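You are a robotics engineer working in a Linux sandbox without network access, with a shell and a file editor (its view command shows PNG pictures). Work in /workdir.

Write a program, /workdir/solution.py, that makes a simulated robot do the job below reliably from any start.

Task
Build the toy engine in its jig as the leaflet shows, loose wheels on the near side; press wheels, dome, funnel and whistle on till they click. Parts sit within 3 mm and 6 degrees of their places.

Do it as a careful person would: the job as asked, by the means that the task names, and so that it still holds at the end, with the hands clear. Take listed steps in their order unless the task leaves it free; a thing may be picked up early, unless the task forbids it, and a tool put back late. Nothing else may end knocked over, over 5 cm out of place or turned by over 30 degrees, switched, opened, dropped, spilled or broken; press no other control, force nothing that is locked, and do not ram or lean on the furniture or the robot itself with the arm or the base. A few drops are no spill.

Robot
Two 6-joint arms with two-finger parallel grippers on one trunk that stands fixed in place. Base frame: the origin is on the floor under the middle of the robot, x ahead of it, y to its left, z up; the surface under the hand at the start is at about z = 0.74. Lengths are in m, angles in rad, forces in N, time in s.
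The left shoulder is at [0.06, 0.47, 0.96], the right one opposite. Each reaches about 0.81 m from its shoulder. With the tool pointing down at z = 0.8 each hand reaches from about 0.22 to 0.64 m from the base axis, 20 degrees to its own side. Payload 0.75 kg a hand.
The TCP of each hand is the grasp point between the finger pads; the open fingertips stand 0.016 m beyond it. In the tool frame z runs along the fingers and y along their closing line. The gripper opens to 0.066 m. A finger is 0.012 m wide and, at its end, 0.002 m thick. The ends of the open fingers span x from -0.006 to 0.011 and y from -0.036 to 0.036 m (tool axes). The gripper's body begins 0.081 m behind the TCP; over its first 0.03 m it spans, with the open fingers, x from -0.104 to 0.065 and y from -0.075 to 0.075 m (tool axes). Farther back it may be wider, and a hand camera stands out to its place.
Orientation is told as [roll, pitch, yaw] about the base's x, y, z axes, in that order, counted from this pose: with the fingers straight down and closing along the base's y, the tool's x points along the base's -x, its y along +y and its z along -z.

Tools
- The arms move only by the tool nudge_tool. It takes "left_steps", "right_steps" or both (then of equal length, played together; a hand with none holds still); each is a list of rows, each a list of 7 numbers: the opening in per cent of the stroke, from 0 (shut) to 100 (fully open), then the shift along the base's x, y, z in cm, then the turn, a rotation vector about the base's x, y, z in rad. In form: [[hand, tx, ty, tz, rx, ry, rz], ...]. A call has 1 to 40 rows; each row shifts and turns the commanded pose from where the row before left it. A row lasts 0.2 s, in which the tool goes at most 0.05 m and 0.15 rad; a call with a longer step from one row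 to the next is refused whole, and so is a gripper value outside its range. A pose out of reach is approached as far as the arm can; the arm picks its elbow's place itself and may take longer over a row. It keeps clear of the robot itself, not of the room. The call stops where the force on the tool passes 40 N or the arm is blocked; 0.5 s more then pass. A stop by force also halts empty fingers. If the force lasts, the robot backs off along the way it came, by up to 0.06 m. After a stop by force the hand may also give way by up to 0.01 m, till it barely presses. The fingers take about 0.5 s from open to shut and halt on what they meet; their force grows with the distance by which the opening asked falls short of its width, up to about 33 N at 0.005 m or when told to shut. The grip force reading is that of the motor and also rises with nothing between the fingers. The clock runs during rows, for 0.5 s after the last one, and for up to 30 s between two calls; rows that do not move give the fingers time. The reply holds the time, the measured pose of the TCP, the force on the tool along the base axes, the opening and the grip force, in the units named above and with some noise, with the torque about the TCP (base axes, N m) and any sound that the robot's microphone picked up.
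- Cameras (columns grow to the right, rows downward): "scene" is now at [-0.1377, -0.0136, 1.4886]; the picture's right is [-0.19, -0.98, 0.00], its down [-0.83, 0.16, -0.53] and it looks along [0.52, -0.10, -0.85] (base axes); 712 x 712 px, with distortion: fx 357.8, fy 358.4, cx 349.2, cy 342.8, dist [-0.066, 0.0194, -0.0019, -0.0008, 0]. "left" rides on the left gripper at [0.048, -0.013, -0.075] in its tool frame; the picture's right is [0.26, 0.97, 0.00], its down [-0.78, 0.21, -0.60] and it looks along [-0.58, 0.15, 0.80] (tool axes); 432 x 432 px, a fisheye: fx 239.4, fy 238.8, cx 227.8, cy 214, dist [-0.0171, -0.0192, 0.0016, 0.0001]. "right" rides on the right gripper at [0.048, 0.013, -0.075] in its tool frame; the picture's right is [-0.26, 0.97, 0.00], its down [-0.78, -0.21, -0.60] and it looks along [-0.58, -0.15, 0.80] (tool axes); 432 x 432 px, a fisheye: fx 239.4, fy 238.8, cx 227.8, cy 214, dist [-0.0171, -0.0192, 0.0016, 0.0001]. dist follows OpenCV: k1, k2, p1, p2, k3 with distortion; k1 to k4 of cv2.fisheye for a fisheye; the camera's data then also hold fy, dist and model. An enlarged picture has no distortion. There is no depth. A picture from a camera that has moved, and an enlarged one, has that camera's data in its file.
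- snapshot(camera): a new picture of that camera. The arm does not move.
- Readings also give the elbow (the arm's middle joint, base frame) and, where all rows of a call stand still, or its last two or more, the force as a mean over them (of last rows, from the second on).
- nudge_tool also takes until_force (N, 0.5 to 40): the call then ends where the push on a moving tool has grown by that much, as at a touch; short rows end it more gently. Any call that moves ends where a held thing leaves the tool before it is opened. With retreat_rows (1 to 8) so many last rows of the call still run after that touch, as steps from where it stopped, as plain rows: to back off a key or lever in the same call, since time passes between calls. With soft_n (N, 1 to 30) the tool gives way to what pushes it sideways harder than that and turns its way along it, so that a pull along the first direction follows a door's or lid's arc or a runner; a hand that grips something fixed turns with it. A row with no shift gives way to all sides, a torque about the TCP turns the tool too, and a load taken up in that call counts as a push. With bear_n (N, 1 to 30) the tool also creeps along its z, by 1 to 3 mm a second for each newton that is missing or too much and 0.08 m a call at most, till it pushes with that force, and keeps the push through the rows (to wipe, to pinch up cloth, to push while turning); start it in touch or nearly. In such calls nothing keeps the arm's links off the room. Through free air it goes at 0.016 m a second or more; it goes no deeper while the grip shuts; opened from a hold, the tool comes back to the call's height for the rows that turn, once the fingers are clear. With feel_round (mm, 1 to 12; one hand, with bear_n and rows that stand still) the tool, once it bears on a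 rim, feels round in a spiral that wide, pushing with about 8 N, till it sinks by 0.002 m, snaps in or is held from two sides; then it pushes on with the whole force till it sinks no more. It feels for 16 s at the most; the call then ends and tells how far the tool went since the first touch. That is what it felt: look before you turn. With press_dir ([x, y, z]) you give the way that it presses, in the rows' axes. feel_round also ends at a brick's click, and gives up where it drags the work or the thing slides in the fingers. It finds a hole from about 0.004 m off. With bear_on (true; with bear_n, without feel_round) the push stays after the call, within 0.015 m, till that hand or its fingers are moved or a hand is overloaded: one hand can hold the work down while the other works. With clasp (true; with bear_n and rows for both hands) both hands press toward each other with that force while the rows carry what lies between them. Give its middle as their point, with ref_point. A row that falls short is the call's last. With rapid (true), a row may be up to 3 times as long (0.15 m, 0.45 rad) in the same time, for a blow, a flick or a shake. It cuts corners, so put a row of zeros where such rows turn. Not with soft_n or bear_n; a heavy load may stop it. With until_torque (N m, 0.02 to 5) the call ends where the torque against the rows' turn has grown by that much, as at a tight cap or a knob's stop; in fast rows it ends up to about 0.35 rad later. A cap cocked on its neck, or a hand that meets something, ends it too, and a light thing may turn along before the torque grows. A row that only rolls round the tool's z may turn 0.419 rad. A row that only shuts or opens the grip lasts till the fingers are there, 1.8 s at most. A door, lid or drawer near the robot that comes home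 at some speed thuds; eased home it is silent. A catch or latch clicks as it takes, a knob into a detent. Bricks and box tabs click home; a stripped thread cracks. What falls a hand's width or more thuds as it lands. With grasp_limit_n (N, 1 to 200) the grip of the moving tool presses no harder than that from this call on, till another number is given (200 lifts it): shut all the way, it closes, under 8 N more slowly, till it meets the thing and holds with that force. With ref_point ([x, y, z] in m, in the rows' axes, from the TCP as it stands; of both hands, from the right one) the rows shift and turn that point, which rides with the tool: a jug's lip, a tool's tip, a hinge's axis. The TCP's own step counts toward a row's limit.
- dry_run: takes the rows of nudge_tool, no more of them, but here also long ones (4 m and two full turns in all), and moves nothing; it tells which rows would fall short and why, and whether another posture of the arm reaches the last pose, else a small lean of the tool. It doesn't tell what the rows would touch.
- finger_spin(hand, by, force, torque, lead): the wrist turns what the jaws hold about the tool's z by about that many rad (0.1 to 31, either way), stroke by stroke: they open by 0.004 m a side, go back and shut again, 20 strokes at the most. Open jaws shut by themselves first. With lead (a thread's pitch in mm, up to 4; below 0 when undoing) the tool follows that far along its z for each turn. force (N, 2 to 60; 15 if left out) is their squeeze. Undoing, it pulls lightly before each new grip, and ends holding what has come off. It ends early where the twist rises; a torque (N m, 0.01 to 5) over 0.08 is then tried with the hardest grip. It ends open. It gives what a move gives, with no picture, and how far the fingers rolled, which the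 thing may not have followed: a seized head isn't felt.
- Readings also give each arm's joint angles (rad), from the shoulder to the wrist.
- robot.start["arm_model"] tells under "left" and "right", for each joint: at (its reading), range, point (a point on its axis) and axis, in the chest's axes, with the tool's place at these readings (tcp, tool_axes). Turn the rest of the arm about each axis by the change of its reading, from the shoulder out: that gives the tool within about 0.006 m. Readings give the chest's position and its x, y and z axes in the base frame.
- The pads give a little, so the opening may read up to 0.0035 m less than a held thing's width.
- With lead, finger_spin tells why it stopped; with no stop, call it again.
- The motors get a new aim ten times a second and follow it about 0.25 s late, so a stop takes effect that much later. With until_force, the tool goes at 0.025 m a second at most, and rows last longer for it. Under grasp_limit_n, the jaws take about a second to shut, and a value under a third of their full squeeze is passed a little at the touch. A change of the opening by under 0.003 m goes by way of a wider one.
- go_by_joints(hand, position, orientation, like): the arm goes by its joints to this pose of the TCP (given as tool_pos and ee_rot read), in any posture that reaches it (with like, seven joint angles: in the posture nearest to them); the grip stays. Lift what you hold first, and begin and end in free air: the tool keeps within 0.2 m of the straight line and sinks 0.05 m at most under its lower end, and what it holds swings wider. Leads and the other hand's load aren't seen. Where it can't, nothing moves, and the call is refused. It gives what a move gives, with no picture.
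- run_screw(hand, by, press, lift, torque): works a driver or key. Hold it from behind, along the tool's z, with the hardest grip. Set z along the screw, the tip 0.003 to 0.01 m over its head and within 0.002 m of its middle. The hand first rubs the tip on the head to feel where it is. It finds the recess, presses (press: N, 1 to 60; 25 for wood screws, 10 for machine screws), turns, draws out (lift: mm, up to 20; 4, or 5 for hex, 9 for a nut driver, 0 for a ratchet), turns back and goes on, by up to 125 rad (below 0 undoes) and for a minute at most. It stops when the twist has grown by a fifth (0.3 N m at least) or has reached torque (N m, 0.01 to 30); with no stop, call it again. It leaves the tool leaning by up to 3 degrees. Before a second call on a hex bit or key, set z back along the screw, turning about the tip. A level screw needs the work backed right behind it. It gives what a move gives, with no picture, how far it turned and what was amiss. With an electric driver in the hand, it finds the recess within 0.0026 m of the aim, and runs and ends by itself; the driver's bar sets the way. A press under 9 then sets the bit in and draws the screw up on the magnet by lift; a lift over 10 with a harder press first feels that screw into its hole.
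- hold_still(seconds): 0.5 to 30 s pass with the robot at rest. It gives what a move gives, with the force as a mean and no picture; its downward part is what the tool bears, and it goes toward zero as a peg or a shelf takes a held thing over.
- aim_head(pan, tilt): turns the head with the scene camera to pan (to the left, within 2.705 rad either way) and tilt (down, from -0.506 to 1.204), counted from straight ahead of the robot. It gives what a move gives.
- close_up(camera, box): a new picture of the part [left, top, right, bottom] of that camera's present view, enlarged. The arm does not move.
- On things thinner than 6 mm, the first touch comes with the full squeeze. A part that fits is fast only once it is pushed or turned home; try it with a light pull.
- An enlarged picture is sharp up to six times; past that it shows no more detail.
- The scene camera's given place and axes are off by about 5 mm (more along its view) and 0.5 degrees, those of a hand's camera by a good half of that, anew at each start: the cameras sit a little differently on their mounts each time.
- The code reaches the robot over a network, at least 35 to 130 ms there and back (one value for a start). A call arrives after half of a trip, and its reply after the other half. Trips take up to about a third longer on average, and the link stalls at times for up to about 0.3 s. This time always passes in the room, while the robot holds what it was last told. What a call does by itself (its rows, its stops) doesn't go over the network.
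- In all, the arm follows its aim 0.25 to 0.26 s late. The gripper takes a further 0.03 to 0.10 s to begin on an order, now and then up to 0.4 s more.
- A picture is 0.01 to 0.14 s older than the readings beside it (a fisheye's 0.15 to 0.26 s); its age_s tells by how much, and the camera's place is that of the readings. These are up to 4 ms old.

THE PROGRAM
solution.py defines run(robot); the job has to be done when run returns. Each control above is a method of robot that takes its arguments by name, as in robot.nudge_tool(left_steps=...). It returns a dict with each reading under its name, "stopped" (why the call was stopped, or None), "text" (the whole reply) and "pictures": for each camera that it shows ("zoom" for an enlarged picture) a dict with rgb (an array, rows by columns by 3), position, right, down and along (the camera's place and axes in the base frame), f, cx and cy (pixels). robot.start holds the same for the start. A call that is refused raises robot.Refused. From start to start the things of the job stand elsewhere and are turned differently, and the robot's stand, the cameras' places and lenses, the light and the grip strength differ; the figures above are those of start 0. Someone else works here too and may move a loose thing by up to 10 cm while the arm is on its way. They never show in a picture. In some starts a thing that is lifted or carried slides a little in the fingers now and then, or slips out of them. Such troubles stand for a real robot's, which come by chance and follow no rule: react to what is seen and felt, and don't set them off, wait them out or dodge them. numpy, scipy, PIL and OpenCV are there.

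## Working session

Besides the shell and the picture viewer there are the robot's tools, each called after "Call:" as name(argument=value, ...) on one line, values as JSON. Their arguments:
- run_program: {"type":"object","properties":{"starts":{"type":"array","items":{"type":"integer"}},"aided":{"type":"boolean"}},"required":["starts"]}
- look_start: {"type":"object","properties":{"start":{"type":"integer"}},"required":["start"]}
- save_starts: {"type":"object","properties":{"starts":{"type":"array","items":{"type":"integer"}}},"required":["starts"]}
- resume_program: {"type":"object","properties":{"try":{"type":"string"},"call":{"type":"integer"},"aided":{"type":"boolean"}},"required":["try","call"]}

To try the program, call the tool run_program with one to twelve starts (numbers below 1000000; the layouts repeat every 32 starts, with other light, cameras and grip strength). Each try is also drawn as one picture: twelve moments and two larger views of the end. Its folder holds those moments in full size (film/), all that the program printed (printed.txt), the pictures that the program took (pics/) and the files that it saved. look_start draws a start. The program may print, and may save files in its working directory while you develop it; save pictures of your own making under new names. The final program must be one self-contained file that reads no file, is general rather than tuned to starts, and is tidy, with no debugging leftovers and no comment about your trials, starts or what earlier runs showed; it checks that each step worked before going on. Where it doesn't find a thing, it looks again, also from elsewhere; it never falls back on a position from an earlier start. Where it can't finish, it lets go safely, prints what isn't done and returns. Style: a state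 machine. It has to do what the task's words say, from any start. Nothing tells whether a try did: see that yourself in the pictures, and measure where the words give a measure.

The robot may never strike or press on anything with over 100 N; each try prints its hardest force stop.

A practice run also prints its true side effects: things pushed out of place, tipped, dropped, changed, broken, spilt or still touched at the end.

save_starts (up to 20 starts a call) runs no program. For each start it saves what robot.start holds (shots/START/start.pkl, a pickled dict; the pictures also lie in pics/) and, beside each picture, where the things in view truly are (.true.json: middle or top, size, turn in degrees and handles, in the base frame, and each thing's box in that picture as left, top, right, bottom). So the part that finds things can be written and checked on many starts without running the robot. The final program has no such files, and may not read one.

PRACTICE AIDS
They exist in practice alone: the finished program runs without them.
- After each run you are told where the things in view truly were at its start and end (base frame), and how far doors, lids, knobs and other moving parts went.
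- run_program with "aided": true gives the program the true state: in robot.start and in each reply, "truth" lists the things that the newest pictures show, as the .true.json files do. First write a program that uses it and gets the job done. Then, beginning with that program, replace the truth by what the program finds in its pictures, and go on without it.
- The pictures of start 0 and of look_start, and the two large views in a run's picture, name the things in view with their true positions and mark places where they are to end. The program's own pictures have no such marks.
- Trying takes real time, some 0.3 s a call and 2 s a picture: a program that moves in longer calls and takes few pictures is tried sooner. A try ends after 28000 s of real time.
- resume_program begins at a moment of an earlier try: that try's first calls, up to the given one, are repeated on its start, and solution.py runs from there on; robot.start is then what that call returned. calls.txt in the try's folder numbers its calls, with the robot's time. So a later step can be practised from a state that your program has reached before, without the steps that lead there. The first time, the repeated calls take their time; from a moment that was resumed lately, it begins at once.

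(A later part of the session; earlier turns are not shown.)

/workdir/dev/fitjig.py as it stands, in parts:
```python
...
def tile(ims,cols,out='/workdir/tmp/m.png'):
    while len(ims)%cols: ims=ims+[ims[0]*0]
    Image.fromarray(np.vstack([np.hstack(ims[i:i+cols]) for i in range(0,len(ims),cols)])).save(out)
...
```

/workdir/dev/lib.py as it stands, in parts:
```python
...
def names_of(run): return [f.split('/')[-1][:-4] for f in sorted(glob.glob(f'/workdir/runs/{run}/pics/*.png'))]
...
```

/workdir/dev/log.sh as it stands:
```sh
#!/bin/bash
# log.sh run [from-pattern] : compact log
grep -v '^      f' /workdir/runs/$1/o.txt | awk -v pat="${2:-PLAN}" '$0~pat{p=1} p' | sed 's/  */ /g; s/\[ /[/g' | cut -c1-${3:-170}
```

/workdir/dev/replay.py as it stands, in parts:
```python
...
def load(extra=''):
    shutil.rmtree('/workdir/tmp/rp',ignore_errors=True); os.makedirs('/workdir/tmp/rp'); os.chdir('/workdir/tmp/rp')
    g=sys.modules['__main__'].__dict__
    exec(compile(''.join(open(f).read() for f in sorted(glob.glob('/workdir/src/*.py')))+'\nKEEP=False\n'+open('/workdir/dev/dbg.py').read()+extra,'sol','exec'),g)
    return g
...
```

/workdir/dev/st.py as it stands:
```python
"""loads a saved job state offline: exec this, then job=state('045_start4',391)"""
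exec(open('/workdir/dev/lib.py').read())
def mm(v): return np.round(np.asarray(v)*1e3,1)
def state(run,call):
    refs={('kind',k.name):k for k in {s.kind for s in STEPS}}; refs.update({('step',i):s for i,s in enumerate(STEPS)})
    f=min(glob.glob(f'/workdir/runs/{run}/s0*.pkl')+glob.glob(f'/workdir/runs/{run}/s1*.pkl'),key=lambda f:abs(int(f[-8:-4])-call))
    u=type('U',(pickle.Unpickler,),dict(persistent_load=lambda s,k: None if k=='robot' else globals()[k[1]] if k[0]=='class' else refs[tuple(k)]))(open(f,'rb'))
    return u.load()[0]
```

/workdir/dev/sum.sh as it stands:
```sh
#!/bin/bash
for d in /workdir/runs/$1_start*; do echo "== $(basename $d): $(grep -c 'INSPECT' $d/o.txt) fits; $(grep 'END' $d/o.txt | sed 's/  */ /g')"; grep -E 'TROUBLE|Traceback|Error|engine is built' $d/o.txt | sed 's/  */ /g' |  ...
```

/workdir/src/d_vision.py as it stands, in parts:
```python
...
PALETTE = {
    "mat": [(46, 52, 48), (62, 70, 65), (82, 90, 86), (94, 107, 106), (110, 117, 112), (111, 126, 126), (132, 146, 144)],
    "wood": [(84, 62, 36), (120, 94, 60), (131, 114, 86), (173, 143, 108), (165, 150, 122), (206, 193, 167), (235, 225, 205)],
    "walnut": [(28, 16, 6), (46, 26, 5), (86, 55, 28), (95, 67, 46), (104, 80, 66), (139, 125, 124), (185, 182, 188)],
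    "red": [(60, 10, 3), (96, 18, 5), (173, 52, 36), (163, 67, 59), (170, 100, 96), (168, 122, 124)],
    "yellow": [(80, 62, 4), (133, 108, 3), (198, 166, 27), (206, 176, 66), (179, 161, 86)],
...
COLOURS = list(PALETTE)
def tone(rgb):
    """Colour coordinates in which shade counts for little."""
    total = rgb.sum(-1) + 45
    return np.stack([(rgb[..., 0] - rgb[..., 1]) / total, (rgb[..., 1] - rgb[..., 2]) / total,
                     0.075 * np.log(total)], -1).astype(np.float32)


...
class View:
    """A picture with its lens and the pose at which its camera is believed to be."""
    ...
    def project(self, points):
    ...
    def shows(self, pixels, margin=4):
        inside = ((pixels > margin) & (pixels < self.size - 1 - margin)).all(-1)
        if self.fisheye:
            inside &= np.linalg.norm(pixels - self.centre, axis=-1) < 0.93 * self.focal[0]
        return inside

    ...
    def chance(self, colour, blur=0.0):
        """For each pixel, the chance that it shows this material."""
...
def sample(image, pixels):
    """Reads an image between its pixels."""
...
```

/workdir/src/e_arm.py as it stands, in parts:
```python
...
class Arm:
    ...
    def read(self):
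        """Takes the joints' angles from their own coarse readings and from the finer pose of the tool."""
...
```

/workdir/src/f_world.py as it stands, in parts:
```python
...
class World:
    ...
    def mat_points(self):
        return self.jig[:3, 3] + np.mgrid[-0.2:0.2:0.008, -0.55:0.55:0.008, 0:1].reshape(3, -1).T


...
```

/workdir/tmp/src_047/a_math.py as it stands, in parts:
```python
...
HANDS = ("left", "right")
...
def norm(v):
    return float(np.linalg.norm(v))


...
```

Call:
run_program(starts=[5,11,9,2,4,13], aided=true)

```text
start 5: the program ran to its end; ended at 1355 s after 1063 calls; force stops 0; side effects: none; picture: runs/049_start5/film.png
truly, at the start (base frame, m): wheeled axle middle [0.278, 0.414, 0.773], turned -28.0 degrees; walnut keeper middle [0.596, 0.196, 0.749], turned 84.0 degrees; wheeled axle middle [0.232, 0.303, 0.773], turned -97.0 degrees; walnut keeper middle [0.347, 0.292, 0.749], turned 25.0 degrees; wheeled axle middle [0.498, 0.184, 0.773], turned 42.0 degrees; walnut keeper middle [0.247, 0.163, 0.749], turned -153.0 degrees; yellow buffer beam middle [0.595, 0.28, 0.75], turned 6.0 degrees; yellow buffer beam middle [0.255, 0.096, 0.75], turned -30.0 degrees; walnut footplate middle [0.34, 0.071, 0.745], turned -83.0 degrees; green boiler middle [0.58, -0.105, 0.762], turned -90.0 degrees; black smokebox middle [0.313, -0.252, 0.762], turned -66.0 degrees; blue cab middle [0.429, -0.333, 0.773], turned -97.0 degrees; white cab roof middle [0.565, 0.077, 0.745], turned 39.0 degrees; loose red wheel middle [0.422, 0.281, 0.746], turned -44.0 degrees; loose red wheel middle [0.397, 0.362, 0.746], turned 59.0 degrees; loose red wheel middle [0.257, 0.495, 0.746], turned 179.0 degrees
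truly, at the end (base frame, m): wheeled axle middle [0.431, 0.05, 0.773], turned -89.0 degrees; walnut keeper middle [0.596, 0.196, 0.749], turned 84.0 degrees; wheeled axle middle [0.431, 0.102, 0.773], turned -89.0 degrees; walnut keeper middle [0.347, 0.292, 0.749], turned 25.0 degrees; wheeled axle middle [0.431, -0.002, 0.773], turned -90.0 degrees; walnut keeper middle [0.247, 0.163, 0.749], turned -153.0 degrees; yellow buffer beam middle [0.43, 0.16, 0.788], turned -90.0 degrees; yellow buffer beam middle [0.43, -0.061, 0.788], turned 91.0 degrees; walnut footplate middle [0.432, 0.449, 0.745], turned -180.0 degrees; green boiler middle [0.58, -0.105, 0.762], turned -90.0 degrees; black smokebox middle [0.313, -0.252, 0.762], turned -66.0 degrees; blue cab middle [0.429, -0.333, 0.773], turned -97.0 degrees; white cab roof middle [0.565, 0.077, 0.745], turned 39.0 degrees; loose red wheel middle [0.404, -0.002, 0.773], turned -90.0 degrees; loose red wheel middle [0.404, 0.049, 0.773], turned 91.0 degrees; loose red wheel middle [0.403, 0.101, 0.773], turned 91.0 degrees
Setback: the wheel at -52 mm does not go home.
Setback: the keeper is not where it was.
Setback: the keeper is not where it was.
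Setback: the keeper is not where it was.
Setback: nudge_tool was refused: row 1 steps farther than a row can; nothing moved.
Setback: the footplate does not lie as it was set down.

start 11: the program ran to its end; ended at 1768 s after 1509 calls; force stops 0; side effects: none; picture: runs/049_start11/film.png
truly, at the start (base frame, m): wheeled axle middle [0.569, 0.152, 0.773], turned -45.0 degrees; walnut keeper middle [0.408, 0.356, 0.749], turned -76.0 degrees; wheeled axle middle [0.51, 0.43, 0.773], turned 5.0 degrees; walnut keeper middle [0.483, 0.221, 0.749], turned 180.0 degrees; wheeled axle middle [0.316, 0.269, 0.773], turned 99.0 degrees; walnut keeper middle [0.568, 0.373, 0.749], turned 158.0 degrees; yellow buffer beam middle [0.314, 0.369, 0.75], turned -167.0 degrees; yellow buffer beam middle [0.28, 0.162, 0.75], turned 108.0 degrees; walnut footplate middle [0.272, -0.005, 0.745], turned -87.0 degrees; green boiler middle [0.625, -0.17, 0.762], turned 119.0 degrees; black smokebox middle [0.577, -0.334, 0.762], turned 72.0 degrees; blue cab middle [0.594, -0.048, 0.773], turned -7.0 degrees; white cab roof middle [0.521, -0.157, 0.745], turned 1.0 degrees; loose red wheel middle [0.398, 0.267, 0.746], turned -104.0 degrees; loose red wheel middle [0.487, 0.3, 0.746], turned -89.0 degrees; loose red wheel middle [0.313, 0.511, 0.746], turned 5.0 degrees
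truly, at the end (base frame, m): yellow buffer beam middle [0.43, -0.06, 0.788], turned -90.0 degrees; yellow buffer beam middle [0.429, 0.162, 0.788], turned 89.0 degrees; walnut footplate middle [0.43, 0.051, 0.803], turned -90.0 degrees; green boiler middle [0.43, 0.051, 0.83], turned -90.0 degrees; black smokebox middle [0.43, -0.028, 0.83], turned 90.0 degrees; blue cab middle [0.43, 0.129, 0.841], turned 0.0 degrees; white cab roof middle [0.43, 0.129, 0.879], turned -141.0 degrees; loose red wheel middle [0.403, 0.103, 0.773], turned -89.0 degrees; loose red wheel middle [0.402, -0.002, 0.773], turned -90.0 degrees; loose red wheel middle [0.404, 0.051, 0.773], turned -90.0 degrees; yellow dome middle [0.43, 0.025, 0.864], turned -16.0 degrees; black funnel middle [0.43, -0.027, 0.874], turned -5.0 degrees; red whistle middle [0.412, -0.215, 0.754], turned -165.0 degrees
Setback: something holds the right hand up.
Setback: the roof at +78 mm does not go in.
Setback: the roof does not lie as it was set down.
Setback: there is no way to fit the whistle at +78 mm.
Setback: there is no way to fit the whistle at +78 mm.
Setback: there is no way to fit the whistle at +78 mm.

start 9: the program ran to its end; ended at 1947 s after 1502 calls; force stops 0; side effects: none; picture: runs/049_start9/film.png
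truly, at the start (base frame, m): wheeled axle middle [0.5, -0.075, 0.773], turned 104.0 degrees; walnut keeper middle [0.231, 0.092, 0.749], turned 104.0 degrees; wheeled axle middle [0.265, 0.292, 0.773], turned -165.0 degrees; walnut keeper middle [0.453, 0.183, 0.749], turned 105.0 degrees; wheeled axle middle [0.447, 0.402, 0.773], turned 13.0 degrees; walnut keeper middle [0.498, 0.236, 0.749], turned -51.0 degrees; yellow buffer beam middle [0.291, 0.199, 0.75], turned -139.0 degrees; yellow buffer beam middle [0.355, 0.423, 0.75], turned 75.0 degrees; walnut footplate middle [0.278, -0.145, 0.745], turned -91.0 degrees; green boiler middle [0.568, -0.319, 0.762], turned 9.0 degrees; black smokebox middle [0.252, -0.37, 0.762], turned -126.0 degrees; blue cab middle [0.493, -0.45, 0.773], turned 51.0 degrees; white cab roof middle [0.352, -0.315, 0.745], turned -87.0 degrees; loose red wheel middle [0.494, 0.076, 0.746], turned -79.0 degrees; loose red wheel middle [0.301, 0.108, 0.746], turned -118.0 degrees; loose red wheel middle [0.339, 0.302, 0.746], turned 137.0 degrees
truly, at the end (base frame, m): wheeled axle middle [0.428, -0.101, 0.773], turned -90.0 degrees; wheeled axle middle [0.429, -0.049, 0.773], turned -90.0 degrees; walnut keeper middle [0.428, -0.049, 0.788], turned 91.0 degrees; wheeled axle middle [0.429, -0.153, 0.773], turned 90.0 degrees; yellow buffer beam middle [0.429, 0.01, 0.788], turned -90.0 degrees; yellow buffer beam middle [0.43, -0.211, 0.788], turned 90.0 degrees; walnut footplate middle [0.43, -0.101, 0.803], turned -90.0 degrees; green boiler middle [0.429, -0.1, 0.83], turned 90.0 degrees; black smokebox middle [0.43, -0.179, 0.83], turned 90.0 degrees; blue cab middle [0.43, -0.023, 0.841], turned 0.0 degrees; white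 cab roof middle [0.429, -0.022, 0.879], turned 162.0 degrees; loose red wheel middle [0.401, -0.153, 0.773], turned -90.0 degrees; loose red wheel middle [0.401, -0.101, 0.773], turned -90.0 degrees; loose red wheel middle [0.402, -0.049, 0.773], turned 90.0 degrees; yellow dome middle [0.43, -0.126, 0.864], turned 165.0 degrees; black funnel middle [0.43, -0.178, 0.874], turned 132.0 degrees
Setback: something holds the right hand up.
The engine is built.

start 2: the program ran to its end; ended at 1977 s after 1552 calls; force stops 0; side effects: none; picture: runs/049_start2/film.png
truly, at the start (base frame, m): wheeled axle middle [0.457, 0.4, 0.773], turned 84.0 degrees; walnut keeper middle [0.491, 0.021, 0.749], turned -24.0 degrees; wheeled axle middle [0.237, 0.131, 0.773], turned 111.0 degrees; walnut keeper middle [0.35, 0.175, 0.749], turned 2.0 degrees; wheeled axle middle [0.608, 0.422, 0.773], turned 151.0 degrees; walnut keeper middle [0.245, 0.276, 0.749], turned -30.0 degrees; yellow buffer beam middle [0.511, 0.128, 0.75], turned -133.0 degrees; yellow buffer beam middle [0.439, 0.504, 0.75], turned -76.0 degrees; walnut footplate middle [0.35, -0.026, 0.745], turned 87.0 degrees; green boiler middle [0.519, -0.059, 0.762], turned -2.0 degrees; black smokebox middle [0.432, -0.339, 0.762], turned 95.0 degrees; blue cab middle [0.286, -0.398, 0.773], turned 4.0 degrees; white cab roof middle [0.557, -0.368, 0.745], turned -17.0 degrees; loose red wheel middle [0.626, 0.309, 0.746], turned -55.0 degrees; loose red wheel middle [0.359, 0.344, 0.746], turned 138.0 degrees; loose red wheel middle [0.331, 0.454, 0.746], turned -172.0 degrees
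truly, at the end (base frame, m): wheeled axle middle [0.43, 0.051, 0.773], turned 90.0 degrees; wheeled axle middle [0.43, 0.103, 0.773], turned 90.0 degrees; wheeled axle middle [0.429, -0.002, 0.773], turned 90.0 degrees; yellow buffer beam middle [0.43, -0.059, 0.788], turned -90.0 degrees; yellow buffer beam middle [0.43, 0.161, 0.788], turned -90.0 degrees; walnut footplate middle [0.43, 0.051, 0.803], turned -90.0 degrees; green boiler middle [0.43, 0.051, 0.83], turned -90.0 degrees; black smokebox middle [0.43, -0.027, 0.83], turned 90.0 degrees; blue cab middle [0.43, 0.129, 0.841], turned 90.0 degrees; white cab roof middle [0.43, 0.129, 0.879], turned 74.0 degrees; loose red wheel middle [0.402, -0.002, 0.773], turned 90.0 degrees; loose red wheel middle [0.402, 0.103, 0.773], turned 90.0 degrees; loose red wheel middle [0.402, 0.051, 0.773], turned 90.0 degrees; yellow dome middle [0.43, 0.025, 0.864], turned -60.0 degrees; black funnel middle [0.43, -0.027, 0.874], turned -33.0 degrees; red whistle middle [0.43, 0.129, 0.898], turned -118.0 degrees
Setback: the wheel at +52 mm does not show.
Setback: the keeper at +52 mm does not show in its place.
Setback: the buffer beam at -110 mm does not show in its place.
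Setback: the roof at +78 mm does not go in.
Setback: the roof does not lie as it was set down.
The engine is built.

start 4: the program ran to its end; ended at 1580 s after 1278 calls; force stops 0; side effects: none; picture: runs/049_start4/film.png
truly, at the start (base frame, m): wheeled axle middle [0.247, 0.157, 0.773], turned 136.0 degrees; walnut keeper middle [0.268, -0.26, 0.749], turned 47.0 degrees; wheeled axle middle [0.458, 0.253, 0.773], turned -13.0 degrees; walnut keeper middle [0.398, 0.063, 0.749], turned -20.0 degrees; wheeled axle middle [0.42, 0.345, 0.773], turned 151.0 degrees; walnut keeper middle [0.548, -0.02, 0.749], turned -146.0 degrees; yellow buffer beam middle [0.236, 0.067, 0.75], turned -17.0 degrees; yellow buffer beam middle [0.594, -0.122, 0.75], turned 84.0 degrees; walnut footplate middle [0.324, -0.086, 0.745], turned -95.0 degrees; green boiler middle [0.668, -0.414, 0.762], turned -119.0 degrees; black smokebox middle [0.242, -0.592, 0.762], turned 157.0 degrees; blue cab middle [0.583, -0.182, 0.773], turned -75.0 degrees; white cab roof middle [0.489, -0.497, 0.745], turned 30.0 degrees; loose red wheel middle [0.506, 0.12, 0.746], turned 81.0 degrees; loose red wheel middle [0.333, 0.111, 0.746], turned -104.0 degrees; loose red wheel middle [0.578, 0.094, 0.746], turned -13.0 degrees
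truly, at the end (base frame, m): wheeled axle middle [0.431, -0.098, 0.773], turned -90.0 degrees; walnut keeper middle [0.431, -0.098, 0.788], turned -90.0 degrees; wheeled axle middle [0.431, -0.202, 0.773], turned 90.0 degrees; walnut keeper middle [0.429, -0.15, 0.788], turned -90.0 degrees; wheeled axle middle [0.429, -0.15, 0.773], turned -90.0 degrees; walnut keeper middle [0.431, -0.202, 0.788], turned -90.0 degrees; yellow buffer beam middle [0.429, -0.04, 0.788], turned 90.0 degrees; yellow buffer beam middle [0.43, -0.26, 0.788], turned 90.0 degrees; walnut footplate middle [0.43, -0.15, 0.803], turned -90.0 degrees; green boiler middle [0.429, -0.15, 0.83], turned 90.0 degrees; black smokebox middle [0.429, -0.228, 0.83], turned 90.0 degrees; blue cab middle [0.43, -0.072, 0.841], turned 0.0 degrees; white cab roof middle [0.429, -0.072, 0.879], turned 122.0 degrees; loose red wheel middle [0.403, -0.098, 0.773], turned -90.0 degrees; loose red wheel middle [0.402, -0.15, 0.773], turned -90.0 degrees; loose red wheel middle [0.403, -0.202, 0.773], turned 90.0 degrees
The engine is built.

start 13: the program ran to its end; ended at 1752 s after 1404 calls; force stops 0; side effects: none; picture: runs/049_start13/film.png
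truly, at the start (base frame, m): wheeled axle middle [0.521, 0.085, 0.773], turned 59.0 degrees; walnut keeper middle [0.228, 0.248, 0.749], turned -87.0 degrees; wheeled axle middle [0.607, 0.161, 0.773], turned -73.0 degrees; walnut keeper middle [0.528, -0.009, 0.749], turned 97.0 degrees; wheeled axle middle [0.496, 0.303, 0.773], turned 138.0 degrees; walnut keeper middle [0.396, 0.279, 0.749], turned -31.0 degrees; yellow buffer beam middle [0.3, 0.057, 0.75], turned 52.0 degrees; yellow buffer beam middle [0.231, 0.13, 0.75], turned -135.0 degrees; walnut footplate middle [0.294, -0.124, 0.745], turned 112.0 degrees; green boiler middle [0.502, -0.281, 0.762], turned -173.0 degrees; black smokebox middle [0.332, -0.361, 0.762], turned -68.0 degrees; blue cab middle [0.455, -0.374, 0.773], turned -129.0 degrees; white cab roof middle [0.585, -0.1, 0.745], turned 117.0 degrees; loose red wheel middle [0.313, 0.128, 0.746], turned -58.0 degrees; loose red wheel middle [0.431, 0.155, 0.746], turned 2.0 degrees; loose red wheel middle [0.455, 0.392, 0.746], turned 88.0 degrees
truly, at the end (base frame, m): wheeled axle middle [0.431, -0.051, 0.773], turned -92.0 degrees; wheeled axle middle [0.429, -0.103, 0.773], turned -90.0 degrees; wheeled axle middle [0.431, 0.002, 0.773], turned 90.0 degrees; yellow buffer beam middle [0.43, 0.059, 0.788], turned 90.0 degrees; yellow buffer beam middle [0.429, -0.162, 0.788], turned -91.0 degrees; walnut footplate middle [0.43, -0.051, 0.803], turned 90.0 degrees; green boiler middle [0.43, -0.051, 0.83], turned 90.0 degrees; black smokebox middle [0.43, -0.128, 0.83], turned -90.0 degrees; blue cab middle [0.431, 0.027, 0.841], turned 89.0 degrees; white cab roof middle [0.431, 0.027, 0.879], turned 176.0 degrees; loose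 red wheel middle [0.404, 0.002, 0.773], turned 90.0 degrees; loose red wheel middle [0.401, -0.103, 0.773], turned 90.0 degrees; loose red wheel middle [0.403, -0.05, 0.773], turned 88.0 degrees; yellow dome middle [0.43, -0.077, 0.864], turned -18.0 degrees; black funnel middle [0.429, -0.129, 0.874], turned -121.0 degrees; red whistle middle [0.431, 0.027, 0.898], turned -25.0 degrees
Setback: the wheel at +0 mm does not go home.
The engine is built.
```

```bash
cd /workdir; dev/sum.sh 049; grep -E 'PLAN|TROUBLE|search|survey' runs/049_start5/o.txt | tail -32 | sed 's/  */ /g' | cut -c1-190
```

```text
== 049_start11: 18 fits; 1764 END calls 1509 views 210 real 2144 cpu 99
1232 TROUBLE something holds the right hand up
1577 TROUBLE the roof at +78 mm does not go in
1608 TROUBLE the roof does not lie as it was set down
1755 TROUBLE there is no way to fit the whistle at +78 mm
1764 TROUBLE there is no way to fit the whistle at +78 mm
1764 TROUBLE there is no way to fit the whistle at +78 mm
== 049_start13: 19 fits; 1751 END calls 1404 views 186 real 1952 cpu 92
 734 TROUBLE the wheel at +0 mm does not go home
== 049_start2: 21 fits; 1977 END calls 1552 views 240 real 2194 cpu 123
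 666 TROUBLE the wheel at +52 mm does not show
 962 TROUBLE the keeper at +52 mm does not show in its place
1251 TROUBLE the buffer beam at -110 mm does not show in its place
1715 TROUBLE the roof at +78 mm does not go in
1738 TROUBLE the roof does not lie as it was set down
== 049_start4: 19 fits; 1579 END calls 1278 views 174 real 1763 cpu 88
== 049_start5: 8 fits; 1355 END calls 1063 views 162 real 1371 cpu 90
 694 TROUBLE the wheel at -52 mm does not go home
 909 TROUBLE the keeper is not where it was
 966 TROUBLE the keeper is not where it was
1008 TROUBLE the keeper is not where it was
1333 TROUBLE nudge_tool was refused: row 1 steps farther than a row can; nothing moved
1355 TROUBLE the footplate does not lie as it was set down
== 049_start9: 19 fits; 1947 END calls 1502 views 206 real 2198 cpu 102
1718 TROUBLE something holds the right hand up
 8 survey missing [] fallen []
 160 PLAN s75 [the axle at +52 mm] axle at [228. 317.] left lean 45>45 w 8.0 cost 1.0+1.2 FIT 5s
 219 PLAN s125 [the axle at +0 mm] axle at [274. 429.] left lean 45>45 w 8.0 cost 1.0+1.2 FIT 1s
 280 PLAN s179 [the axle at -52 mm] axle at [492. 196.] left lean 45>45 w 8.0 cost 1.0+1.2 FIT 1s
 342 PLAN s233 [the wheel at +0 mm] wheel at [392. 376.] left lean 36>54 w 44.0 cost 0.6+2.1 FIT 0s
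 394 PLAN s277 [the wheel at +52 mm] wheel at [253. 512.] left lean 36>54 w 44.0 cost 0.6+3.3 FIT 0s
 450 PLAN s325 [the wheel at -52 mm] wheel at [417. 294.] left lean 36>55 w 44.0 cost 0.6+2.4 FIT 0s
 694 TROUBLE the wheel at -52 mm does not go home
 703 survey missing [] fallen []
 896 PLAN s657 [the keeper at +52 mm] keeper at [241. 176.] left lean 12>12 w 39.6 cost 0.2+1.1 FIT 2s
 909 search v109 []
 909 TROUBLE the keeper is not where it was
 923 survey missing [] fallen []
 952 PLAN s695 [the keeper at +0 mm] keeper at [342. 306.] left lean 12>12 w 39.6 cost 0.1+1.0 FIT 1s
 966 search v119 []
 966 TROUBLE the keeper is not where it was
 972 survey missing [] fallen []
 998 PLAN s726 [the keeper at -52 mm] keeper at [589. 209.] left lean 24>24 w 39.6 cost 0.5+0.9 FIT 1s
1008 search v129 []
1008 TROUBLE the keeper is not where it was
1016 survey missing [] fallen []
1040 PLAN s754 [the buffer beam at +110 mm] buffer beam at [589. 294.] left lean 12>12 w 58.0 cost 0.1+0.1 FIT 0s
1118 PLAN s821 [the buffer beam at -110 mm] buffer beam at [250. 108.] left lean 24>24 w 58.0 cost 0.3+1.7 FIT 0s
1199 PLAN s901 [the footplate at +0 mm] footplate at [334. 84.] left lean 12>12 w 58.0 cost 1.7+0.5 FIT 1s
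1333 TROUBLE nudge_tool was refused: row 1 steps farther than a row can; nothing moved
1355 TROUBLE the footplate does not lie as it was set down
```

View /workdir/runs/049_start13/film.png

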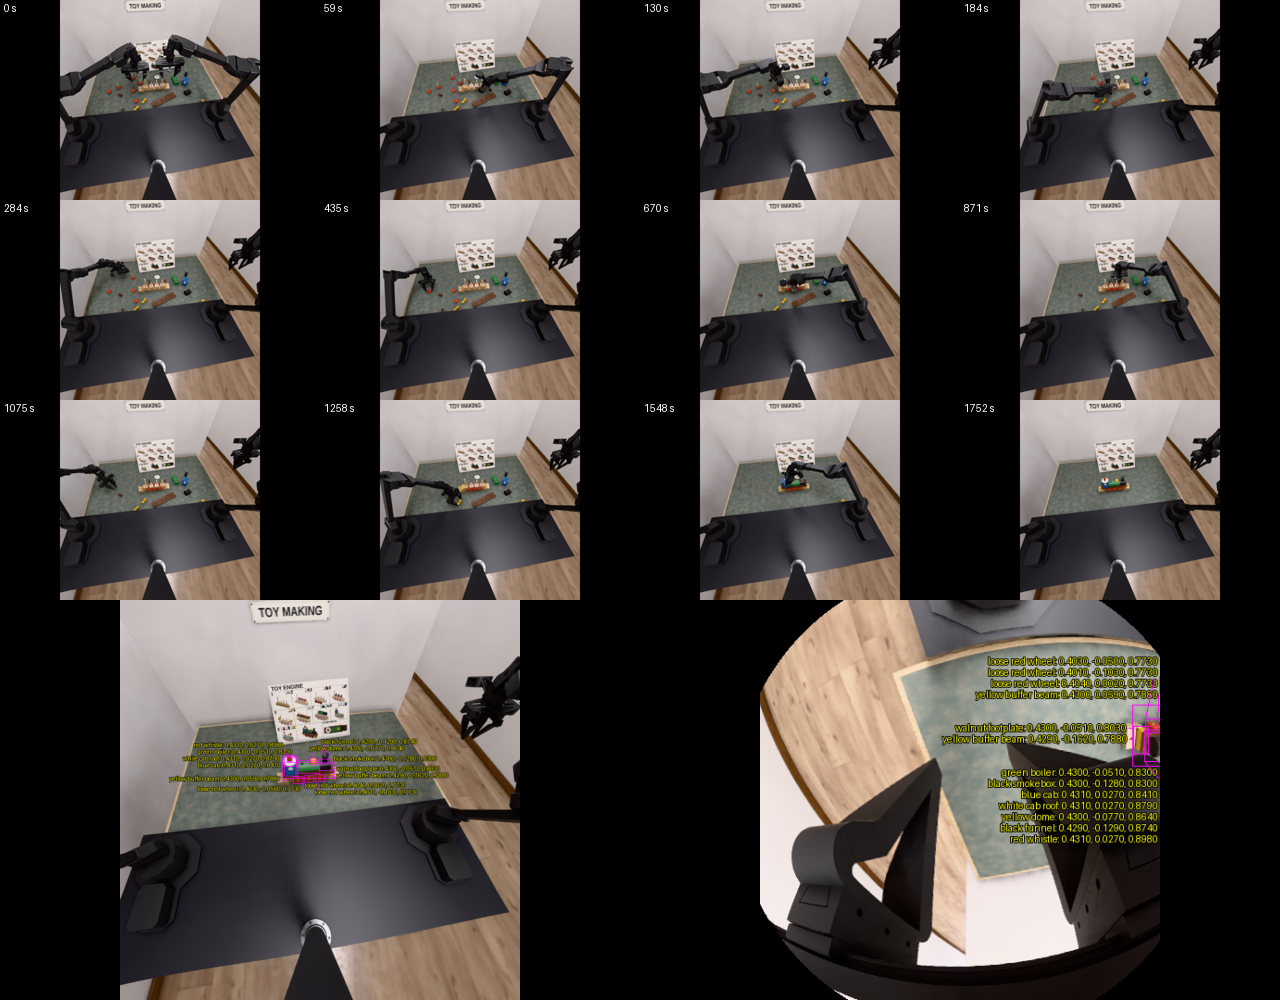

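```bash
cd /workdir && dev/log.sh 049_start5 'PLAN s657' | head -30; cat dev/mont.py; ls runs/049_start5 | grep -E '^v(10[6-9]|11[0-9])'; python3 dev/mont.py 3 430 runs/049_start5 v109.jpg v119.jpg v129.jpg
```

```text
 896 PLAN s657 [the keeper at +52 mm] keeper at [241. 176.] left lean 12>12 w 39.6 cost 0.2+1.1 FIT 2s
 896 PICK call 657 real 865
 906 locate keeper v108 0.64/44 True [-9. -5.8 0.5 -0. -0. 43. ]
 909 locate keeper v109 0.55/60 False [0. 0. 0. 0. 0. 0.]
 909 search v109 []
 909 TROUBLE the keeper is not where it was
 909 RECOVER call 665 real 880
 915 SURVEY call 666 real 883
 923 locate keeper v111 0.62/43 False [0. 0. 0. 0. 0. 0.]
 923 locate keeper v111 0.65/45 True [1.2 -0.7 9.7 0. 0. 0. ]
 923 review: unsecured ['the keeper at +52 mm']
 923 survey missing [] fallen []
 923 PRESS call 676 real 901
 939 engine v118 0.79/181 [0.9 0.8 -0.1]
 943 settle n 3 [-1.7 -0.2 0.2 -4.2 2.4 0.6]
 949 adv True n 8 end -4.0 miss [0.6 -1.9 5.3 -6.2 -0.5 1.4] lag [-0.9 2.5 -0.9]
 949 poke the keeper at +52 mm left 36 -5.3
 952 PLAN s695 [the keeper at +0 mm] keeper at [342. 306.] left lean 12>12 w 39.6 cost 0.1+1.0 FIT 1s
 952 PICK call 695 real 919
 966 locate keeper v119 0.24/45 False [0. 0. 0. 0. 0. 0.]
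 966 search v119 []
 966 TROUBLE the keeper is not where it was
 966 RECOVER call 700 real 927
 966 SURVEY call 700 real 927
 972 locate keeper v121 0.74/32 True [-1.3 0.1 -0.6 0. 0. 0. ]
 972 review: unsecured ['the keeper at +0 mm']
 972 survey missing [] fallen []
 972 PRESS call 710 real 942
 988 engine v128 0.85/217 [-0.5 0.4 0.9]
 991 settle n 3 [-1.3 0. 0. -2.1 2.7 -3.1]
import sys,glob
from PIL import Image, ImageDraw
def mont(files,cols,size,out='/workdir/tmp/m.png'):
    rows=(len(files)+cols-1)//cols
    W=Image.new('RGB',(cols*size,rows*size))
    for i,f in enumerate(files):
        im=Image.open(f).convert('RGB'); s=size/max(im.size); im=im.resize((int(im.size[0]*s),int(im.size[1]*s)),Image.LANCZOS)
        ImageDraw.Draw(im).text((3,3),f.split('/')[-1][:-4],fill=(255,0,255))
        W.paste(im,((i%cols)*size,(i//cols)*size))
    W.save(out)
if __name__=='__main__':
    cols,size,d=int(sys.argv[1]),int(sys.argv[2]),sys.argv[3]
    fs=[]
    for a in sys.argv[4:]:
        if a.isdigit(): fs+=sorted(glob.glob(f'{d}/pics/{int(a):03d}_*.png'))
        else: fs+=sorted(glob.glob(f'{d}/{a}'))
    mont(fs,cols,size)
v106.jpg
v107.jpg
v108.jpg
v109.jpg
v111.jpg
v118.jpg
v119.jpg
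```

View /workdir/tmp/m.png

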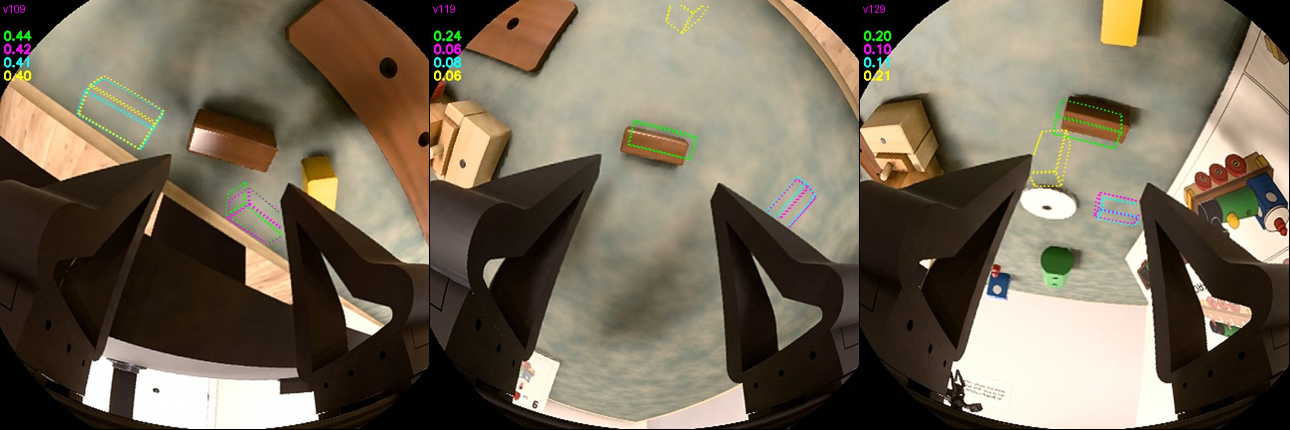

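```bash
cd /workdir && cat > tmp/t.py <<'E'
exec(open('/workdir/dev/st.py').read())
for c in (75,233,400,520,600,657,695,726,754,901):
    j=state('049_start5',c); print(c,{k:v.round() for k,v in j.eyes.mats.items()})
names=names_of('049_start5'); print(names[106:122])
j=state('049_start5',695); ims=[]
for n in names:
    if int(n[:3]) in (108,118,109,119,129) and 'left' in n:
        p=load('049_start5',n); v=View(p); v.mat=j.eyes.mats['left']
        pal=np.array([PALETTE[c][len(PALETTE[c])//2] for c in COLOURS]); ch=np.stack([v.chance(c) for c in COLOURS],-1)
        ims+=[np.vstack([p['rgb'],(ch@pal).astype(np.uint8)])]; print(n,np.median(p['rgb'][230:300,180:250].reshape(-1,3),0))
tile(ims,len(ims))
E
python3 tmp/t.py
```

```text
75 {'right': array([166., 158., 140.], dtype=float32), 'left': array([190., 186., 164.], dtype=float32)}
233 {'right': array([166., 158., 140.], dtype=float32), 'left': array([191., 186., 164.], dtype=float32)}
400 {'right': array([166., 158., 140.], dtype=float32), 'left': array([136.,  89.,  43.], dtype=float32)}
520 {'right': array([178., 169., 150.], dtype=float32), 'left': array([70., 44., 24.], dtype=float32)}
600 {'right': array([186., 177., 158.], dtype=float32), 'left': array([153., 107.,  62.], dtype=float32)}
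657 {'right': array([186., 177., 158.], dtype=float32), 'left': array([177., 124.,  75.], dtype=float32)}
695 {'right': array([186., 177., 158.], dtype=float32), 'left': array([51., 38., 29.], dtype=float32)}
726 {'right': array([186., 177., 158.], dtype=float32), 'left': array([61., 49., 41.], dtype=float32)}
754 {'right': array([183., 175., 154.], dtype=float32), 'left': array([53., 42., 29.], dtype=float32)}
901 {'right': array([183., 175., 154.], dtype=float32), 'left': array([179., 174., 152.], dtype=float32)}
['564_zoom', '565_zoom', '566_zoom', '567_zoom', '572_left', '597_right', '623_left', '647_left', '665_left', '692_left', '710_left', '713_left', '718_scene', '719_zoom', '720_zoom', '721_zoom']
1085_left [74. 38. 11.]
```

View /workdir/tmp/m.png

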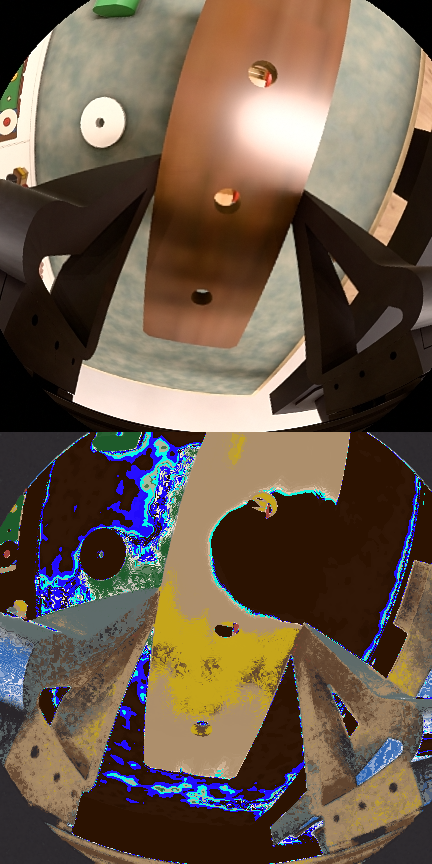

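```bash
cd /workdir && cat > tmp/t.py <<'E'
exec(open('/workdir/dev/st.py').read())
for run in ('049_start5','049_start2','049_start11'):
  j=state(run,300); pts=j.world.mat_points()
  names=sorted(names_of(run),key=lambda n:int(n.split('_')[0]))
  for hand in HANDS:
    ns=[n for n in names if n.endswith(hand)][1:]; first_=[]; out=[]
    for k,n in enumerate(ns):
        v=View(load(run,n)); px=v.project(pts); c=sample(v.image,px[v.shows(px)]); c=c[c.sum(1)>90]
        if k<7: first_.append(np.median(c,0)); ref=np.median(first_,0); continue
        d=tone(c)-tone(ref); near=c[(np.linalg.norm(d[:,:2],axis=1)<0.02)&(np.abs(d[:,2])<0.05)]
        m=np.median(near,0) if len(near)>30 else ref*0
        out.append((m.sum()/ref.sum(),*(1e3*(tone(m)-tone(ref))[:2]),len(near)))
    out=np.array(out); print(run,hand,np.array(first_).round().astype(int).tolist()); print('  pct',np.percentile(out,[0,5,25,50,75,95,100],axis=0).T)
E
python3 tmp/t.py
```

```text
049_start5 left [[185, 175, 148], [183, 169, 136], [168, 152, 121], [176, 172, 151], [155, 133, 113], [172, 164, 140], [186, 179, 155]]
  pct [[   0.73    0.81    0.93    0.98    1.05    1.12    1.16]
 [  -5.06   -4.59   -2.81   -1.79   -0.71    1.66    5.52]
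 [ -18.11  -16.88  -15.94  -14.41  -13.15  -11.21   -8.53]
 [  89.    161.95  400.75  633.5  1066.   1830.7  1893.  ]]
049_start5 right [[167, 157, 136], [165, 152, 133], [151, 122, 90], [150, 140, 120], [151, 138, 119], [156, 132, 104], [167, 155, 136]]
  pct [[   1.19    1.2     1.23    1.24    1.25    1.25    1.25]
 [ -13.73  -13.68  -13.5   -13.14  -12.64  -12.12  -11.99]
 [  -5.48   -5.48   -5.44   -5.32   -5.07   -4.74   -4.66]
 [ 763.    817.45 1035.25 1135.5  1151.   1165.4  1169.  ]]
049_start2 left [[204, 201, 174], [188, 172, 144], [172, 144, 106], [159, 154, 136], [164, 158, 137], [180, 178, 161], [172, 162, 139]]
  pct [[  0.     0.71   0.88   0.98   1.1    1.21   1.38]
 [-19.66 -11.94  -9.85  -7.81  -4.94  -1.48   0.87]
 [-43.95 -16.11 -14.   -12.75 -11.36  -7.76   0.39]
 [ 24.    49.8  143.5  234.   327.5  560.7  739.  ]]
049_start2 right [[180, 176, 156], [165, 160, 144], [171, 166, 148], [166, 160, 134], [139, 135, 114], [170, 163, 140], [164, 160, 138]]
  pct [[   0.92    0.95    1.02    1.09    1.14    1.19    1.31]
 [ -10.25   -9.54   -9.06   -8.31   -7.68   -4.9    -3.07]
 [ -13.57  -13.1   -11.7   -11.21  -10.84   -8.53   -8.16]
 [ 398.    514.5   954.75 1309.   1669.75 2389.   3616.  ]]
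049_start11 left [[165, 161, 141], [144, 133, 109], [152, 141, 119], [163, 152, 132], [140, 133, 114], [124, 118, 102], [141, 132, 112]]
  pct [[   0.74    0.85    0.95    1.02    1.08    1.14    1.4 ]
 [ -17.28  -16.39  -15.32  -14.42  -13.4   -11.35  -10.02]
 [  -9.84   -8.19   -5.99   -5.07   -3.3    -1.87    3.7 ]
 [ 179.    230.9   396.    541.    760.5  1054.7  1239.  ]]
049_start11 right [[145, 145, 126], [141, 139, 123], [139, 131, 109], [130, 130, 114], [149, 146, 127], [139, 137, 119], [144, 140, 121]]
  pct [[   0.85    0.89    1.01    1.04    1.08    1.13    1.22]
 [ -10.9   -10.03   -8.36   -7.81   -6.93   -2.85   -2.16]
 [  -8.23   -6.8    -5.44   -5.09   -4.78   -3.33   -3.11]
 [ 100.    389.05  925.5  1599.   2093.75 2734.5  2919.  ]]
```

```bash
cd /workdir && dev/log.sh 049_start5 'PLAN s901' | tail -42 | cut -c1-150
```

```text
1238 adv True n 2 end 42.1 miss [1. -0.4 -42.1 -6.8 -4.5 -1. ] lag [-0.2 0.1 1.4]
1241 settle n 3 [-0. 0.7 0.8 2.1 -2.1 -2.2]
1244 adv True n 4 end 34.6 miss [0.4 0.6 -34.5 2.3 1.6 2.8] lag [-0.1 -0.6 1.8]
1254 adv False n 12 end 3.0 miss [-0.3 0.5 -4. 2.7 7.3 0.7] lag [0.6 -0.3 11.4]
1259 engine v157 0.00/0 none
1259 held v157 1.00 n 159 True [0.5 0.3 0.2 -4.9 -0.8 3.9] gap 57.4
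1262 adv True n 4 end 98.5 miss [-0.6 1.2 -98.6 7.9 3. 1.3] lag [0.6 -1. 1.8]
1265 settle n 3 [0.7 1.4 1.3 3.6 0.8 2.9]
1268 adv True n 4 end 91.0 miss [0.1 0.4 -89.8 2.3 0.7 -1.5] lag [-0. -1. 0.7]
1271 adv True n 3 end 66.7 miss [0.6 0.1 -65.8 1.6 1.7 2.1] lag [-0.1 -1.3 0.3]
1273 settle n 3 [0.4 0.1 0.8 2.7 0.3 -0.5]
1276 adv True n 4 end 59.2 miss [-1.1 -0.3 -59.5 -2.4 3.5 -2. ] lag [-0.4 -1.4 0.9]
1279 adv True n 3 end 42.1 miss [0.6 -0.3 -41.2 -1.7 2. 0. ] lag [-0.6 -1.4 1.2]
1280 settle n 1 [0.2 -0.4 1.4 1.6 -3.8 -5.5]
1283 adv True n 4 end 34.6 miss [0.7 -0.5 -32.3 -0.1 -6.6 -1.7] lag [-0.3 -0.6 -0.7]
1292 adv False n 10 end 3.0 miss [-0.4 0.7 -4.6 6.7 2.6 0.7] lag [0.6 -1. 12. ]
1296 engine v158 0.00/0 none
1296 held v158 1.00 n 161 True [0.4 0.2 0.2 -3.9 -2.8 0.9] gap 57.4
1297 settle n 1 [0.2 0.3 -0.5 -5.5 -1.7 4.7]
1303 adv True n 7 end 91.0 miss [3.2 0.3 -88.1 -3.2 -11.7 5.1] lag [-3.1 -2.8 -0.3]
1307 adv True n 4 end 66.7 miss [0. 0.2 -67. 3.2 1.4 5.1] lag [-1. -4. 3.5]
1307 settle n 0 [0. 0.2 -0.8 3.2 1.4 5.1]
1310 adv True n 4 end 59.2 miss [0.2 0.2 -58.6 0. -0.9 1.8] lag [-1.1 -4.8 3.1]
1312 adv True n 3 end 42.1 miss [0.7 -0. -41.9 2.4 -1.5 1.8] lag [-2. -5.2 3.4]
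1313 settle n 1 [0.4 0.1 1.4 -0.4 2.1 3.2]
1316 adv False n 3 end 34.6 miss [0.7 0.2 -34.7 -1.3 -0.6 1.2] lag [-3.1 -5.8 1.8]
1320 engine v159 0.00/0 none
1320 held v159 1.00 n 162 True [0.1 0.2 0.7 -2.8 -39.3 1.7] gap 57.4
1322 settle n 3 [0.3 -0.2 0. -2.4 -2.5 -2.9]
1326 adv True n 5 end 91.0 miss [-0.1 -0.7 -91.1 -3.7 -1.5 -0.5] lag [0.1 0.8 0.4]
1329 adv False n 3 end 66.7 miss [-6.2 0.5 -83.4 23.5 20.5 4. ] lag [6.8 0.1 16. ]
1333 engine v160 0.00/0 none
1333 held v160 0.46 0.47 1.00 n 180 True SLID [-2.3 0.1 3.4 -4.8 -248.4 -6.8] gap 57.4
1333 TROUBLE nudge_tool was refused: row 1 steps farther than a row can; nothing moved
1333 RECOVER call 1047 real 1348
1344 held v161 0.98 n 180 True [-0. 0. 0. -0. -0.3 0.1] gap 57.4
1349 adv True n 4 end -1.5 miss [-1.1 0.8 1.4 1.8 5.5 -0.2] lag [0.1 -0.5 0.3]
1352 gap 66.0 -> 66.0
1355 locate footplate v162 0.58/150 False [0. 0. 0. 0. 0. 0.]
1355 TROUBLE the footplate does not lie as it was set down
1355 HALT
1355 END calls 1063 views 162 real 1371 cpu 90
```

```bash
cd /workdir && grep -B14 'something holds' runs/049_start11/o.txt runs/049_start9/o.txt -h | sed 's/  */ /g' | cut -c1-150; grep -E 'PLAN|TROUBLE|survey' runs/049_start11/o.txt | tail -16 | sed 's/  */ /g' | cut -c1-170
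```

```text
1198 settle n 1 [ 0.3 -0.2 -0.3 -0.3 3.7 1.2]
1199 gap 0.0 -> 49.2
1201 FIT call 988 real 1274
1209 engine v127 0.94/94 [ 0.4 -0.9 1.3]
1209 held v127 0.99 n 169 True [ 0.2 0.5 0.5 -19.2 2.8 1.8] gap 49.2
1211 engine v128 0.89/99 [ 0.3 -0.7 1.8]
1211 held v128 0.99 n 168 True [ 0.2 0.5 0.5 -19.3 2.4 2. ] gap 49.2
1214 settle n 3 [-0.1 0.1 0.1 -0.8 0.1 1.3]
1218 adv True n 5 end 49.2 miss [ 0.7 -0.4 -48.6 -1.8 4.6 -2.5] lag [-0.6 0.7 -2.2]
1221 adv True n 4 end 32.1 miss [ 0.6 -0.2 -30.9 0.7 2.3 -1.6] lag [-0.8 0.7 -0.3]
1224 settle n 3 [ 0.4 -0.1 3.9 -0.4 2.5 -1.8]
1227 adv False n 5 end 24.6 miss [ -0.4 -1.5 -25.7 -6. 11.3 0.5] lag [0. 1.5 3.8]
1231 engine v129 0.90/100 [-0.1 -1.6 1.5]
1231 held v129 0.99 n 169 True [ 0.1 0.5 0.4 -22. 1.4 1.7] gap 49.2
1232 TROUBLE something holds the right hand up
--
1689 settle n 0 [-0.5 -0.2 -0. -2.5 0.6 4.9]
1690 settle n 1 [ 0.2 0.3 -0.4 0.4 -4. 1.7]
1691 gap 0.0 -> 56.0
1693 FIT call 1304 real 1814
1703 engine v172 0.90/197 [ 0.5 0. -0.1]
1703 held v172 0.84 0.84 0.84 n 87 True [0. 0. 0. 0. 0. 0.] gap 56.0
1706 engine v173 0.89/213 [0.6 0.1 0. ]
1706 held v173 0.85 0.84 0.84 n 87 True [0. 0. 0. 0. 0. 0.] gap 56.0
1707 adv True n 1 end 22.5 miss [ 0.3 0.5 -22.2 -1.3 3.1 2.6] lag [ 0. -0.2 -1.9]
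1710 settle n 3 [ 0.8 0.3 3.1 3.7 -0.5 8.2]
1712 adv True n 3 end 15.0 miss [ 0.1 0. -14.7 0.5 6.1 -2.8] lag [ 0. -0.7 -2.9]
1715 adv False n 2 end 3.0 miss [ -2.2 -0.5 -10.1 -12.6 8.4 0.5] lag [ 2.5 -0.4 8.2]
1718 engine v174 0.88/229 [-0.5 -0.9 2.1]
1718 held v174 0.81 0.84 0.85 n 85 True [0. 0. 0. 0. 0. 0.] gap 54.0
1718 TROUBLE something holds the right hand up
1260 PLAN s1047 [the boiler at +0 mm] boiler at [ 316. -399.] right lean 24>24 w 50.0 cost 0.4+0.5 FIT 0s
1312 PLAN s1093 [the smokebox at -78 mm] smokebox at [ 584. -334.] right lean 12>12 w 50.0 cost 0.1+0.1 FIT 0s
1384 PLAN s1163 [the cab at +78 mm] cab at [602. -46.] right lean 54>54 w 52.0 cost 2.1+1.4 to [276. 27.] 0s
1424 PLAN s1191 [the cab at +78 mm] cab at [278. 28.] left lean 0>0 w 52.0 cost 0.0+0.0 FIT 0s
1489 PLAN s1249 [the roof at +78 mm] roof at [ 528. -156.] right lean 45>45 w 58.0 cost 1.1+2.0 FIT 0s
1577 TROUBLE the roof at +78 mm does not go in
1608 TROUBLE the roof does not lie as it was set down
1614 survey missing [] fallen []
1614 PLAN s1369 [the roof at +78 mm] roof at [ 328. -356.] right lean 45>45 w 58.0 cost 1.0+2.1 FIT 0s
1660 PLAN s1405 [the dome at -26 mm] dome at [506. -50.] right lean 36>36 w 28.0 cost 0.8+1.4 FIT 1s
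1707 PLAN s1449 [the funnel at -78 mm] funnel at [ 404. -277.] right lean 12>12 w 33.6 cost 0.1+0.1 FIT 0s
1755 TROUBLE there is no way to fit the whistle at +78 mm
1764 survey missing [] fallen []
1764 TROUBLE there is no way to fit the whistle at +78 mm
1764 survey missing [] fallen []
1764 TROUBLE there is no way to fit the whistle at +78 mm
```

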